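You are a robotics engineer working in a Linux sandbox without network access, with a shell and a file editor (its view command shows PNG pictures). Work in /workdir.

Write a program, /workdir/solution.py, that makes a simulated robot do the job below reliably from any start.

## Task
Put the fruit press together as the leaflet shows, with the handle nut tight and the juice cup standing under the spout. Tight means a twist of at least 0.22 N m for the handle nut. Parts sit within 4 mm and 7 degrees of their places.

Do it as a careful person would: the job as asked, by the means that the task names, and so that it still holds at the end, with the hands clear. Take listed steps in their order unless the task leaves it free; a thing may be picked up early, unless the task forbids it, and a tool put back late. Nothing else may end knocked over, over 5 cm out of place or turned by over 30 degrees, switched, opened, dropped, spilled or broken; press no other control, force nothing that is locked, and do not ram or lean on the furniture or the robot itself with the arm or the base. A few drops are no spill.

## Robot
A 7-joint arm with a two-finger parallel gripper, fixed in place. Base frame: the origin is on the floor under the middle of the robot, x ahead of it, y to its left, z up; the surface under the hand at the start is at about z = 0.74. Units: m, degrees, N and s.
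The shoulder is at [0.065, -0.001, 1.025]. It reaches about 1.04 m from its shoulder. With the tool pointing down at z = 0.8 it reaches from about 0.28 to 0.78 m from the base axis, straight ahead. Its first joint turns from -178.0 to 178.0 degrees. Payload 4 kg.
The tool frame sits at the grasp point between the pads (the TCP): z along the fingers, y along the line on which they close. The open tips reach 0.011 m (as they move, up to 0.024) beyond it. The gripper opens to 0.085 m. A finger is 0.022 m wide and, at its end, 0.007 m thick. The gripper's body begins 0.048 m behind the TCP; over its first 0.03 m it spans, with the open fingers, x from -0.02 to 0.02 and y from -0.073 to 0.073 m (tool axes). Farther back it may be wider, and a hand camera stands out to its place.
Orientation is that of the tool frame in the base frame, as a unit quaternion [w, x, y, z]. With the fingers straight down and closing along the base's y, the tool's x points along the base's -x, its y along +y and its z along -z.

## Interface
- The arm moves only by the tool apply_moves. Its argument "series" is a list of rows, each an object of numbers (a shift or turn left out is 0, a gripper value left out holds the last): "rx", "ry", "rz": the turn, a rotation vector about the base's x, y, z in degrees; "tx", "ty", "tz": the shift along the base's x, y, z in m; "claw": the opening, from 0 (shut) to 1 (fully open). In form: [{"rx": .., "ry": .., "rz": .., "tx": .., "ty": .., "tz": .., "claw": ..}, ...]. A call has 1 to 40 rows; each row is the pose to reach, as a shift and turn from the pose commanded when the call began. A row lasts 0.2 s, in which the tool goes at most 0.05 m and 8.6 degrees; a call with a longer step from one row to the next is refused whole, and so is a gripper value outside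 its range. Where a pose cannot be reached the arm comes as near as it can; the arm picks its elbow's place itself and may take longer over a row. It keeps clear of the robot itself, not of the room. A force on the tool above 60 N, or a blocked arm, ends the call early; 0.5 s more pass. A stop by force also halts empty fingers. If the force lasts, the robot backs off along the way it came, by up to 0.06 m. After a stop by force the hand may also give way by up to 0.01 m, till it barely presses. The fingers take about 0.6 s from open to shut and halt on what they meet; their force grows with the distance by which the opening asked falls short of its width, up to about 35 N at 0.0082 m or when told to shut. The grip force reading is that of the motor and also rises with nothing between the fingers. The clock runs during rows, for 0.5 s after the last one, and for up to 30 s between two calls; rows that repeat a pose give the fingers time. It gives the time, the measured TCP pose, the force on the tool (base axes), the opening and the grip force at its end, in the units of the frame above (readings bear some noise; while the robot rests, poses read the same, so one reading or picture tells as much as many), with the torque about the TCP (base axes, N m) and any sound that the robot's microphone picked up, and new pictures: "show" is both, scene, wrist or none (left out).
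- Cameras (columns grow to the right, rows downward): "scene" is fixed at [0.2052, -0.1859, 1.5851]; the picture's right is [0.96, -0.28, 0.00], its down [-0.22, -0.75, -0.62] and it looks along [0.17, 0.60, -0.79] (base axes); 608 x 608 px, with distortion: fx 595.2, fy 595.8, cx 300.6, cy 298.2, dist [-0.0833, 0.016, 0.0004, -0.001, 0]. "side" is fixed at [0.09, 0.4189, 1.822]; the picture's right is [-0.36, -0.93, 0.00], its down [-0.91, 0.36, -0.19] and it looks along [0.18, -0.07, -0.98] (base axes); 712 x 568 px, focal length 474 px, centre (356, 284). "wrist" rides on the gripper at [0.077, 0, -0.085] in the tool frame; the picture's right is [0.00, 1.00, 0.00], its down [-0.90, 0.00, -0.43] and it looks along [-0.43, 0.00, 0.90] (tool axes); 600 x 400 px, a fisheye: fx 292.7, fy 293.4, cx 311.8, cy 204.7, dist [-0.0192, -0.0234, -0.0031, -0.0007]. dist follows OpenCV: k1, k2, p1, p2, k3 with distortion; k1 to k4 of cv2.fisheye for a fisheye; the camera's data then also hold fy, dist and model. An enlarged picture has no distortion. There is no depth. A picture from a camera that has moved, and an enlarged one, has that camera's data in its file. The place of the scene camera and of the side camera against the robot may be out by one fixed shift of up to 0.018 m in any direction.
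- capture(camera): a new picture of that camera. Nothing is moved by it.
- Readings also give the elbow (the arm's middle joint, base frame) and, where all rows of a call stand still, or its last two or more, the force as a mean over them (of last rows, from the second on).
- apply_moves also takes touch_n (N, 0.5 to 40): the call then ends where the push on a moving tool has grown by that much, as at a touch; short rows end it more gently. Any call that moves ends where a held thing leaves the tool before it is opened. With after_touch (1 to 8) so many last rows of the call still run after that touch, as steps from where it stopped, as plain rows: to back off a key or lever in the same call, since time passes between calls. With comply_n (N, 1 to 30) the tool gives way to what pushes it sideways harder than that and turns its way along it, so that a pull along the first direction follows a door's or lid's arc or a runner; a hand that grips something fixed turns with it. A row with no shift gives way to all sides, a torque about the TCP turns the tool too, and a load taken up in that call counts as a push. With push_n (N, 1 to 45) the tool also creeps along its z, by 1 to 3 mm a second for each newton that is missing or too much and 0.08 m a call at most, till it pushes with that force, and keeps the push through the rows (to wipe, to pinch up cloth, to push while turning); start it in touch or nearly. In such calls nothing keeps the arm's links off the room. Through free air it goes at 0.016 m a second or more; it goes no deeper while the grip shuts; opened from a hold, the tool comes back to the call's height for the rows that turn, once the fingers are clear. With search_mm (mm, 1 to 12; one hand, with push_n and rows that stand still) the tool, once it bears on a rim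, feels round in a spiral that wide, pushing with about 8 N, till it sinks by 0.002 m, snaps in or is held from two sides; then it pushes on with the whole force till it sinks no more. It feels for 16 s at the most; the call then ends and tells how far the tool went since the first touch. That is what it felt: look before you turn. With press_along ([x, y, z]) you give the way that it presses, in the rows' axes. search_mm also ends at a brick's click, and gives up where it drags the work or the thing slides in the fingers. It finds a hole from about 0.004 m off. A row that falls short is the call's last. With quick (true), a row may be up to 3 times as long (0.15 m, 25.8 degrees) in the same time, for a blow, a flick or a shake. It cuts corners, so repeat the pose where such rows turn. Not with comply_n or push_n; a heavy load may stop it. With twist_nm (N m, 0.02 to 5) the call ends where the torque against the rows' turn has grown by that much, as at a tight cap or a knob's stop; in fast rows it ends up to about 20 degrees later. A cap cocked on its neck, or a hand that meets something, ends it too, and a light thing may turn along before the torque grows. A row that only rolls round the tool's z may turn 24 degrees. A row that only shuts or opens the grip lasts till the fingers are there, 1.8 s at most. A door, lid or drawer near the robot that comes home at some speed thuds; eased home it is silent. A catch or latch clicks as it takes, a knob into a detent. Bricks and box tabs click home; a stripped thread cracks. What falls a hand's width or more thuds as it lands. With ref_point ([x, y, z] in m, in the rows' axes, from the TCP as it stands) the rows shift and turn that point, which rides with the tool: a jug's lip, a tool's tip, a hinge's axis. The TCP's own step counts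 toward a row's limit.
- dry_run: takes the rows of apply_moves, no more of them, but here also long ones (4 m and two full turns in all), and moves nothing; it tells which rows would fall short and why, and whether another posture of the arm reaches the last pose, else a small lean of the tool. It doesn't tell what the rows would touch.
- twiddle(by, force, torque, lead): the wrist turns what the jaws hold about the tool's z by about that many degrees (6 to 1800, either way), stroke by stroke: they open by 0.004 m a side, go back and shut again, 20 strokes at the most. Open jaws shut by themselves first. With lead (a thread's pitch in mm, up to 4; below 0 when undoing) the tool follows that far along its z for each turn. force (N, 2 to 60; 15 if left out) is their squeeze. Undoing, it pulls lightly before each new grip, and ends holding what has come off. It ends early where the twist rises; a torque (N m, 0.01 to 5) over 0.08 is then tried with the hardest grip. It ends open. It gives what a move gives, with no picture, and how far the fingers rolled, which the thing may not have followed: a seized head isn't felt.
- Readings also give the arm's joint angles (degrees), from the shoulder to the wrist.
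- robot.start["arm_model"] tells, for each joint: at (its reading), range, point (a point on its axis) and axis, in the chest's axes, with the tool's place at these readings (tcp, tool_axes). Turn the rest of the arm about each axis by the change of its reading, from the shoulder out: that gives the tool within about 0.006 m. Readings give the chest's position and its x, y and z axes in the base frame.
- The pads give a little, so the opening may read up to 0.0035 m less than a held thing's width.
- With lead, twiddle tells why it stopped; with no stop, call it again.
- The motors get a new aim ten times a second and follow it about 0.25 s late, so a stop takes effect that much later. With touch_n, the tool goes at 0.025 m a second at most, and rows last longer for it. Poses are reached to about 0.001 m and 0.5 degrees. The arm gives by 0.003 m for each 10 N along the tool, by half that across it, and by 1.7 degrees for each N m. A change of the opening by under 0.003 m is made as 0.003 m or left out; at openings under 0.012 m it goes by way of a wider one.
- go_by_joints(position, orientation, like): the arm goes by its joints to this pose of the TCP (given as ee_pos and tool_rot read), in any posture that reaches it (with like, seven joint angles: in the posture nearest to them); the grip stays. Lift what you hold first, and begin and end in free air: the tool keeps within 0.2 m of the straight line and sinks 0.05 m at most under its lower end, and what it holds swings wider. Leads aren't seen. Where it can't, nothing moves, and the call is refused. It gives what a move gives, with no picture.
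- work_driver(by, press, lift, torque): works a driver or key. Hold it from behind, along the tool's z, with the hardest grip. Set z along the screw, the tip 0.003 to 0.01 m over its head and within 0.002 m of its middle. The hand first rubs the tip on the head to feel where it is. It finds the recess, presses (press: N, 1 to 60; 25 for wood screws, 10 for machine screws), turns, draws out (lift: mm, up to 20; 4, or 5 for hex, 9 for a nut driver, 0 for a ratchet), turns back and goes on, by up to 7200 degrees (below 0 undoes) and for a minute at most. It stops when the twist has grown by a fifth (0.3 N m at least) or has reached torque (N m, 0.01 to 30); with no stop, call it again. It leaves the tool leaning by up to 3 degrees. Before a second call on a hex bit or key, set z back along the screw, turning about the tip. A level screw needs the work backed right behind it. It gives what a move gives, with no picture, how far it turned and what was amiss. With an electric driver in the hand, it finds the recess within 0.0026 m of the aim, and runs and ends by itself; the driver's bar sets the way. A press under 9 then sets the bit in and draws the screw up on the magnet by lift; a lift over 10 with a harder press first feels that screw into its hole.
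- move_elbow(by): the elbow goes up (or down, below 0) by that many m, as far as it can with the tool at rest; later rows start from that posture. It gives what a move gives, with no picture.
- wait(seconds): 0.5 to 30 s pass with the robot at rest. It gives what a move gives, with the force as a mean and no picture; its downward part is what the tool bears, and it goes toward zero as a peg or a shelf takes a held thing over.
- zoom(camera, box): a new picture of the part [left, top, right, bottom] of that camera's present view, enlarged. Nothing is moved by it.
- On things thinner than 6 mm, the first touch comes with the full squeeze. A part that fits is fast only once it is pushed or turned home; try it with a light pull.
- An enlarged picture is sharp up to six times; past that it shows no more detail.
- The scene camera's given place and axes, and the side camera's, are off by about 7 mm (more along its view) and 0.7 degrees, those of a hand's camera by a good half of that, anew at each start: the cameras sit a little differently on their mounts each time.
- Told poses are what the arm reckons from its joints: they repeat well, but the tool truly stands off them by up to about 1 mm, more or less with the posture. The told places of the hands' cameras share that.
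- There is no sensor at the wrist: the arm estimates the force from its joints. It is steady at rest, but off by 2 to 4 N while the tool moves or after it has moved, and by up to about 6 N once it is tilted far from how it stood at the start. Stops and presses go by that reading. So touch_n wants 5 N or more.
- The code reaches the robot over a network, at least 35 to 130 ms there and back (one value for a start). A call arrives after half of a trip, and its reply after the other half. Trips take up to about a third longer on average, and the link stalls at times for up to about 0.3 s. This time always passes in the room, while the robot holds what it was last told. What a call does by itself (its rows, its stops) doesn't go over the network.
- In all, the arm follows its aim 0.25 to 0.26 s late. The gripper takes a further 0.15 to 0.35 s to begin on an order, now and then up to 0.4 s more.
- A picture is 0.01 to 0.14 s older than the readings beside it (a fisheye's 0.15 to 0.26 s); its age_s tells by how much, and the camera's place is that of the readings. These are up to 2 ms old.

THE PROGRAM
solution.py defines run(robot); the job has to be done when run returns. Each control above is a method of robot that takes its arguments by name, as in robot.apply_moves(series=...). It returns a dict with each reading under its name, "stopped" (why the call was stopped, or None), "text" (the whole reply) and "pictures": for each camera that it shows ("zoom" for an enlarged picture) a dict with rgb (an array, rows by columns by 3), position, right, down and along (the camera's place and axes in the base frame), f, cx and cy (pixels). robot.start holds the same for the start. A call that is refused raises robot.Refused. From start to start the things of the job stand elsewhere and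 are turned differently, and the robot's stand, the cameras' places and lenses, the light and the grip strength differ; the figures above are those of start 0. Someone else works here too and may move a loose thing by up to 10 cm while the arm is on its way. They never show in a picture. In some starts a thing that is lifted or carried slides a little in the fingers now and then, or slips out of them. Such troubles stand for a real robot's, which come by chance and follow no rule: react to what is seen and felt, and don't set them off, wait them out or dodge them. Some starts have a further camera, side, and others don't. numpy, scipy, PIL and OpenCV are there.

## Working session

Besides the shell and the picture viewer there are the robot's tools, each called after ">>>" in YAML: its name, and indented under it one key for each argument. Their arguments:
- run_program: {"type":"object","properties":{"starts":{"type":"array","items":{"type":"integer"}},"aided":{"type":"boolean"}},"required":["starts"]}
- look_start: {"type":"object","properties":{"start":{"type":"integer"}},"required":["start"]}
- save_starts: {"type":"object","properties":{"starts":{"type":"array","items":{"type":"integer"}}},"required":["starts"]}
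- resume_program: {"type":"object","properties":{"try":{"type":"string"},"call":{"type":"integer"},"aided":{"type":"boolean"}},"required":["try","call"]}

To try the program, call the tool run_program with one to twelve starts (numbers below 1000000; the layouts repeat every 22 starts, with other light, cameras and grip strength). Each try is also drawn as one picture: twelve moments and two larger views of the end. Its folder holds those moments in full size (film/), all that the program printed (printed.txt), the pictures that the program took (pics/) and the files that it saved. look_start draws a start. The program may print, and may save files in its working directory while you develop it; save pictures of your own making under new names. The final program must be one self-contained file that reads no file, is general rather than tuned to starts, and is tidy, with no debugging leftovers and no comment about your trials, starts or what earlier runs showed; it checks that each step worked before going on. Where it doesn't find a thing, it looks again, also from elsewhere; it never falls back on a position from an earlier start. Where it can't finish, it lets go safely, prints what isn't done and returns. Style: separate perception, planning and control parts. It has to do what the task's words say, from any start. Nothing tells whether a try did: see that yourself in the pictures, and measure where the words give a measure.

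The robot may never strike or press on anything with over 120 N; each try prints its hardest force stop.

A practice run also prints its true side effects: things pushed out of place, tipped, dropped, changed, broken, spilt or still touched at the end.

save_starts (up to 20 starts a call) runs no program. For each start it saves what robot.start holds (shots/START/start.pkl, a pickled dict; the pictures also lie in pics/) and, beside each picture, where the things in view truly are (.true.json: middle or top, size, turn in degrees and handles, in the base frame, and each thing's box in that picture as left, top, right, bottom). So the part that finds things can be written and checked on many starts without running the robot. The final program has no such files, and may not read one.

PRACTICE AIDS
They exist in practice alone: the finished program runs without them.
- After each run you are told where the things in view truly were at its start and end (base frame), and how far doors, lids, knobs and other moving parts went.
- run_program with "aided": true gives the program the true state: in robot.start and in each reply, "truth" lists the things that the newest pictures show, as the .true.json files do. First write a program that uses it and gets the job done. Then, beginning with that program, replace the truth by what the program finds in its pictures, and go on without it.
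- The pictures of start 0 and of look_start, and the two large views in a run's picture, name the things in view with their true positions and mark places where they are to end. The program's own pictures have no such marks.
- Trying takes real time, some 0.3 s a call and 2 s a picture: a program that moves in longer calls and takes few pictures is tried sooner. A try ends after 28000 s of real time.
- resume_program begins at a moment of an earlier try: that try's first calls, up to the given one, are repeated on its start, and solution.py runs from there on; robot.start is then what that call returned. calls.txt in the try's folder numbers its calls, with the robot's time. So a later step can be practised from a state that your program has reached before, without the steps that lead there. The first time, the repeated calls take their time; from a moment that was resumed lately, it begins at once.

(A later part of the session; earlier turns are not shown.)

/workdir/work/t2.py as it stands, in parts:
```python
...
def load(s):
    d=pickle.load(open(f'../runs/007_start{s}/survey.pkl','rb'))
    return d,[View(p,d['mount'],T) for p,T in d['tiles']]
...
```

```bash
cd /workdir/work; python3 - <<'E'
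import pickle,numpy as np
np.set_printoptions(precision=0,suppress=True,linewidth=200)
R=[(s,)+r for s in (0,3,7,10,14,17) for r in pickle.load(open(f'/workdir/work/det{s}.pkl','rb'))]
names=sorted({r[1] for r in R})
for n in names:
    A=[r for r in R if r[1]==n]
    print('==',n)
    good=[r for r in A if 0<=r[6]<6]; bad=[r for r in A if not 0<=r[6]<6]
    if good: print(' true  n',len(good),'score',np.percentile([r[3]*100 for r in good],[0,10,50,100]),'support',np.percentile([r[4]*100 for r in good],[0,10,50,100]),'err',np.percentile([r[6]*10 for r in good],[50,90]),'col',np.percentile([r[9] for r in good],[0,50,100],axis=0).T.tolist().__repr__()[:0],np.percentile([r[9] for r in good],[0,50,100],axis=0).T.ravel())
    bad.sort(key=lambda r:-r[4])
    print(' other',' '.join(f"{r[3]*100:.0f}/{r[4]*100:.0f}/{r[5]:.0f}" for r in bad[:44 if n in('spacer block',) else 22]))
E
```

```text
== drain disc
 true  n 11 score [29. 46. 80. 85.] support [83. 85. 90. 99.] err [36. 47.] col  [  0.  43.  59.  -1.   1.   1. -11.  -8.   0.]
 other 58/93/95 33/66/160 31/63/160 29/63/96 35/62/160 31/62/160 33/61/145 29/58/120 38/53/160 37/50/160 16/49/39 35/46/160 35/46/160 29/45/135 32/44/155 35/44/160 32/43/160 31/43/160 31/43/160 32/43/86 38/43/160 37/42/160
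== handle nut
 other 29/82/75 28/81/76 56/76/163 50/75/164 46/73/163 48/72/163 44/69/139 22/69/67 46/66/164 43/66/148 51/65/162 23/58/125 41/58/162 25/51/134 28/50/152 18/50/164 31/48/164 25/47/163 24/46/164 23/45/130 30/45/109 19/45/40
== juice cup
 other 97/78/204 93/76/204 91/75/204 51/72/205 87/71/197 91/71/205 86/69/204 36/62/100 49/61/162 51/61/197 52/59/197 27/58/97 50/57/196 49/57/170 33/56/204 54/55/203 39/54/140 22/54/141 32/54/203 56/54/201 28/53/202 61/53/205
== pressing plate
 true  n 14 score [36. 42. 73. 81.] support [77. 79. 83. 87.] err [18. 24.] col  [ 8. 42. 53.  1.  7. 11.  1. 19. 24.]
 other 50/78/107 47/76/162 56/74/184 40/71/97 63/68/179 52/66/152 62/63/184 46/62/145 60/59/178 52/57/185 53/52/182 30/52/97 60/51/187 59/51/186 60/50/185 55/50/186 54/49/185 54/48/186 54/48/183 47/46/187 37/45/117 37/45/186
== socket ring
 true  n 12 score [24. 38. 61. 78.] support [74. 76. 82. 90.] err [14. 22.] col  [  0.   8.  11. -10.  -7.   0.   0.   1.   3.]
 other 16/35/99 13/32/115 14/30/131 14/30/122 18/30/92 21/29/172 30/28/230 25/28/259 64/27/384 28/27/177 47/25/305 53/25/384 60/25/384 45/24/364 55/24/384 29/24/382 22/24/128 31/23/384 30/23/384 55/23/384 45/23/383 36/23/186
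== spacer block
 true  n 7 score [51. 54. 76. 82.] support [71. 72. 76. 85.] err [39. 55.] col  [47. 58. 73.  1.  2.  6.  9. 17. 21.]
 other 34/92/52 84/85/169 84/85/168 54/84/166 70/83/148 82/83/154 83/83/169 86/82/169 86/81/164 79/81/168 58/80/141 80/79/164 88/79/167 80/78/171 42/78/92 58/78/167 86/78/165 78/77/154 78/77/150 85/77/165 81/76/169 84/76/169 80/76/169 87/75/168 81/75/166 83/75/157 76/75/168 79/75/169 84/75/169 25/75/46 47/75/167 81/74/165 49/74/106 63/74/140 82/73/169 80/73/166 73/72/158 78/70/170 28/66/46 85/66/168 22/59/16 39/59/58 45/59/167 23/58/169
== stave
 true  n 103 score [40. 51. 59. 78.] support [52. 62. 73. 86.] err [19. 32.] col  [48. 60. 74. -3.  2.  8.  7. 15. 19.]
 other 54/72/134 57/72/134 46/72/144 70/69/134 48/68/134 43/67/137 42/66/143 43/65/131 50/65/123 44/64/141 46/64/125 53/64/139 38/63/142 54/63/134 53/63/137 43/63/142 51/63/137 54/62/140 48/62/136 49/62/137 42/61/142 73/61/132
== top hoop
 true  n 17 score [16. 40. 65. 74.] support [67. 70. 80. 88.] err [16. 28.] col  [  0.  32.  38. -18. -15.   0.   0.   3.   4.]
 other 20/67/75 18/62/69 28/60/111 17/60/79 14/57/78 37/57/149 19/57/72 59/56/222 23/55/98 55/53/220 26/53/101 22/51/96 28/50/206 51/50/222 25/50/220 49/49/215 52/48/223 24/47/101 54/47/223 48/46/223 45/45/194 19/45/109
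== washer
 other 84/94/180 83/93/161 81/92/160 83/85/153 69/83/121 88/83/148 84/81/147 36/80/51 28/80/180 76/78/146 77/77/148 81/76/153 63/72/151 69/69/152 40/65/157 38/64/158 36/63/110 25/63/153 43/62/145 41/60/155 47/60/152 26/59/180
```

```bash
cd /workdir/work; python3 - <<'E'
import pickle,numpy as np
np.set_printoptions(precision=0,suppress=True,linewidth=200)
H={'drain disc':24,'handle nut':27,'juice cup':44,'pressing plate':28,'socket ring':16,'spacer block':16,'stave':75,'top hoop':17,'washer':8}
Rr={'drain disc':42,'handle nut':15,'juice cup':26,'pressing plate':44,'socket ring':63,'spacer block':23,'stave':12,'top hoop':62,'washer':21}
for s in (0,3,7,10,14,17):
    R=pickle.load(open(f'/workdir/work/det{s}.pkl','rb'))
    full={n:max(r[4] for r in R if r[0]==n) for n in H}
    q=lambda r:r[3]*min(1,r[4]/full[r[0]]/.7)
    R=sorted([r for r in R if q(r)>.5],key=lambda r:-q(r)); keep=[]
    for r in R:
        for k in keep:
            if np.linalg.norm((k[0][6]-r[6])[:2])*1000<.8*(Rr[r[0]]+Rr[k[0][0]]): k.append(r); break
        else: keep.append([r])
    print('==',s)
    d=lambda r:f"{r[0].split()[-1]} {r[2]*100:.0f}/{q(r)*100:.0f} z{r[6][2]*1000-740-H[r[0]]/2:.0f} t{r[7]:.0f}"
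    print('  staves',' '.join(f"{q(k[0])*100:.0f}" for k in keep if k[0][0]=='stave' and k[0][5]<6))
    for k in keep:
        if k[0][0]=='stave' and k[0][5]<6: continue
        o=[r for r in k if r[0]!=k[0][0]][:1]
        print('  ',d(k[0]),k[0][8],f"v{k[0][1]}",'' if k[0][0]!='stave' else f'err{k[0][5]:.0f}','| '+d(o[0]) if o else '')
E
```

```text
== 0
  staves 75 74 71 71 71 70 68 66 64 63
   washer 81/92 z0 t6 [36.  6. 36.] v4  
   disc 85/87 z4 t0 [44. -0. -8.] v6  | plate 63/68 z-14 t4
   hoop 74/85 z6 t1 [ 35. -16.   3.] v5  
   plate 79/83 z7 t1 [53. 10. 24.] v4  | disc 33/66 z37 t4
   ring 66/80 z6 t0 [ 11. -10.   3.] v4  | hoop 51/50 z-7 t6
   block 81/76 z4 t7 [63.  5. 19.] v2  | cup 50/52 z-9 t1
   cup 93/76 z-0 t4 [38.  1.  1.] v2  
   block 83/75 z5 t5 [59.  4. 20.] v2  | washer 43/62 z56 t3
   block 47/75 z2 t18 [74.  2. 13.] v0  
   stave 54/72 z8 t3 [ 46.  -9. -11.] v1 err26 
   nut 48/72 z11 t3 [26. 36. 20.] v2  
   stave 48/68 z7 t1 [70. -1. -7.] v4 err477 
   stave 43/67 z8 t1 [61. -2. -8.] v2 err312 
   stave 42/66 z8 t2 [70. -1. -7.] v2 err383 
   stave 54/63 z7 t3 [ 44.  -9. -11.] v1 err24 
   stave 53/63 z8 t1 [26.  4. 11.] v0 err21 
   stave 44/59 z7 t2 [65. -2. -8.] v2 err349 
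   stave 37/59 z7 t1 [63.  3.  5.] v5 err902 
   stave 46/58 z8 t1 [32.  4. 15.] v0 err23 
   stave 56/54 z7 t5 [51.  3.  5.] v5 err829 
   stave 51/54 z8 t2 [46. -2. -4.] v3 err357 
   cup 39/53 z6 t6 [42.  0. -4.] v3  | nut 25/51 z9 t9
   stave 45/51 z7 t1 [65. -2. -7.] v0 err186 
== 3
  staves 86 85 83 83 82 82 81 80 76 76
   washer 83/93 z3 t3 [34.  7. 35.] v4  | block 41/54 z-47 t7
   disc 84/91 z5 t0 [41.  1. -5.] v6  | plate 62/63 z-14 t4
   ring 78/89 z8 t0 [ 9. -9.  3.] v4  | hoop 59/56 z11 t1
   hoop 73/87 z7 t1 [ 26. -13.   3.] v5  
   plate 58/87 z8 t0 [38.  8. 18.] v5  | disc 35/62 z37 t2
   block 84/85 z5 t0 [57.  7. 23.] v0  | cup 51/61 z-10 t5
   block 82/85 z5 t1 [55.  6. 21.] v0  | cup 54/55 z-12 t3
   block 84/85 z5 t0 [51.  8. 23.] v1  | washer 47/60 z47 t9
   cup 91/75 z0 t4 [33.  2.  2.] v2  
   stave 70/69 z9 t3 [38. -8. -9.] v1 err25 
   stave 43/65 z8 t0 [13. -3. -0.] v0 err20 
   nut 51/65 z3 t1 [21. 33. 19.] v2  
   stave 53/64 z9 t6 [70.  1. -3.] v4 err539 
   stave 54/62 z9 t1 [33.  6. 16.] v0 err23 
   stave 58/58 z9 t3 [41.  1. -4.] v3 err435 
   stave 64/56 z9 t1 [36.  4. 15.] v1 err23 
   stave 34/55 z9 t3 [38.  6. 18.] v6 err270 
   stave 35/55 z9 t3 [40.  6. 19.] v6 err269 
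   stave 37/54 z9 t4 [46.  6. 19.] v6 err274 
   cup 53/52 z5 t14 [19. 13.  6.] v3  | stave 53/52 z9 t1
   block 30/50 z5 t13 [37. 10.  1.] v4  
== 7
  staves 79 78 78 76 75 74 74 73 71 70
   disc 66/90 z3 t1 [57.  1. -0.] v4  | plate 52/66 z-14 t5
   plate 78/87 z7 t0 [43.  6. 18.] v4  | disc 31/63 z38 t1
   block 56/82 z1 t17 [73.  1.  9.] v0  | washer 44/56 z40 t3
   ring 56/82 z8 t0 [ 8. -8.  2.] v4  
   block 86/81 z4 t0 [63.  4. 19.] v3  | washer 40/65 z58 t2
   block 58/80 z4 t0 [51.  6. 21.] v1  | washer 43/56 z42 t11
   washer 76/78 z3 t2 [23.  5. 27.] v3  
   hoop 61/76 z7 t0 [ 31. -16.   1.] v5  
   nut 46/73 z12 t3 [21. 31. 17.] v2  
   cup 51/72 z2 t20 [33.  0.  0.] v2  
   cup 52/59 z25 t10 [51.  6. 20.] v0  
   stave 49/53 z9 t2 [38. -7. -8.] v2 err27 
   cup 61/53 z8 t8 [21. 16.  5.] v3  | washer 53/52 z11 t19
   stave 59/52 z8 t1 [40. -8. -9.] v2 err24 
== 10
  staves 84 83 82 82 82 79 79 78 78 76
   washer 84/94 z7 t1 [43.  8. 40.] v4  | block 45/59 z-48 t1
   disc 80/93 z4 t0 [59.  1. -5.] v6  | plate 56/74 z-24 t2
   ring 74/90 z9 t0 [11. -9.  2.] v4  | hoop 37/54 z-4 t7
   plate 77/86 z7 t0 [48.  8. 21.] v6  | washer 36/55 z21 t10
   hoop 72/84 z8 t0 [ 35. -15.   3.] v5  
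   block 54/84 z1 t16 [83.  3. 14.] v1  
   block 83/83 z4 t0 [68.  7. 20.] v2  | washer 43/51 z35 t14
   block 88/79 z-0 t13 [64.  4. 21.] v0  | washer 41/60 z46 t9
   cup 97/78 z-1 t4 [40.  2.  2.] v2  | block 48/51 z18 t3
   nut 56/76 z5 t2 [27. 37. 22.] v2  
   stave 50/65 z8 t2 [68. -0. -3.] v0 err258 
   stave 73/61 z9 t1 [57.  0.  4.] v3 err318 
   cup 49/61 z21 t14 [59.  5. 15.] v6  | stave 56/51 z9 t1
   stave 55/61 z9 t2 [77.  3.  2.] v3 err420 
   stave 60/60 z8 t1 [64. -1. -6.] v3 err400 
   stave 70/59 z8 t2 [35.  6. 16.] v1 err24 
   stave 73/58 z8 t2 [61. -1. -7.] v3 err494 
   stave 39/57 z8 t2 [28.  4. 14.] v5 err898 
   stave 70/56 z10 t0 [ 47.  -9. -10.] v1 err25 
   stave 71/56 z9 t2 [ 55. -10. -11.] v1 err25 
   stave 64/53 z8 t1 [48.  2.  3.] v3 err436 
   stave 63/53 z9 t1 [50. -9. -9.] v1 err20 
   washer 42/52 z7 t5 [43. 14.  4.] v3  
   stave 38/51 z9 t1 [26.  5. 13.] v5 err839 
   stave 55/51 z9 t0 [60. -2. -9.] v3 err508 
   stave 45/51 z9 t1 [34. -6. -4.] v6 err331 
   stave 77/50 z8 t1 [ 53.  -9. -10.] v1 err28 
== 14
  staves 75 74 71 71 68 68 67 66 64
   disc 80/88 z6 t0 [ 45.   1. -10.] v5  | washer 28/80 z-5 t1
   plate 72/82 z8 t1 [40.  7. 16.] v4  | disc 31/62 z38 t4
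   block 78/77 z6 t1 [50.  3. 13.] v2  | washer 38/64 z59 t2
   block 80/76 z5 t1 [45.  3. 13.] v1  | washer 40/57 z50 t8
   ring 46/74 z9 t0 [ 6. -5.  0.] v4  
   block 76/73 z6 t1 [47.  2. 13.] v0  
   washer 63/72 z1 t9 [17.  4. 21.] v4  
   hoop 59/70 z8 t1 [ 28. -14.   0.] v5  
   cup 86/69 z1 t4 [30.  1. -3.] v2  
   nut 46/66 z3 t3 [16. 26. 13.] v2  
   stave 38/63 z8 t4 [ 57.  -1. -11.] v2 err284 
   stave 43/63 z8 t4 [63.  1. -9.] v2 err356 
   stave 51/63 z9 t3 [27.  2.  9.] v0 err26 
   stave 48/62 z9 t1 [ 37.  -7. -12.] v1 err25 
   stave 42/61 z8 t5 [54.  1. -8.] v4 err488 
   stave 42/60 z9 t4 [ 62.  -0. -11.] v2 err313 
   cup 50/57 z24 t11 [45.  6. 16.] v0  
   stave 44/57 z9 t5 [58.  1. -7.] v4 err513 
   stave 39/56 z10 t6 [23.  3.  0.] v3 err280 
   stave 48/55 z9 t1 [39.  0.  8.] v1 err17 
   stave 35/51 z8 t1 [37. -4. -5.] v4 err327 
== 17
  staves 80 79 77 76 75 75 73 73 69 64
   hoop 70/88 z8 t1 [ 32. -15.   1.] v5  
   disc 82/85 z5 t0 [ 50.  -1. -10.] v6  | washer 26/59 z17 t8
   washer 83/85 z-1 t10 [24.  5. 28.] v4  
   plate 78/83 z8 t1 [47.  6. 19.] v4  
   ring 67/82 z8 t0 [ 10. -10.   2.] v4  
   block 81/80 z5 t1 [61.  4. 20.] v0  
   block 58/78 z1 t16 [80.  2.  8.] v0  | washer 49/59 z42 t3
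   nut 50/75 z8 t3 [29. 40. 24.] v3  
   block 87/75 z6 t1 [58.  7. 23.] v2  | cup 59/51 z-9 t2
   stave 57/72 z9 t2 [41. -9. -9.] v2 err26 
   stave 46/72 z9 t1 [66. -2. -8.] v4 err456 
   cup 91/71 z1 t3 [41. -0. -1.] v2  
   stave 46/64 z8 t0 [75. -1. -6.] v4 err512 
   stave 46/59 z9 t0 [74. -2. -7.] v4 err491 
   stave 56/59 z8 t2 [46. -8. -9.] v2 err25 
   cup 52/50 z3 t12 [40. -0.  3.] v3  
```

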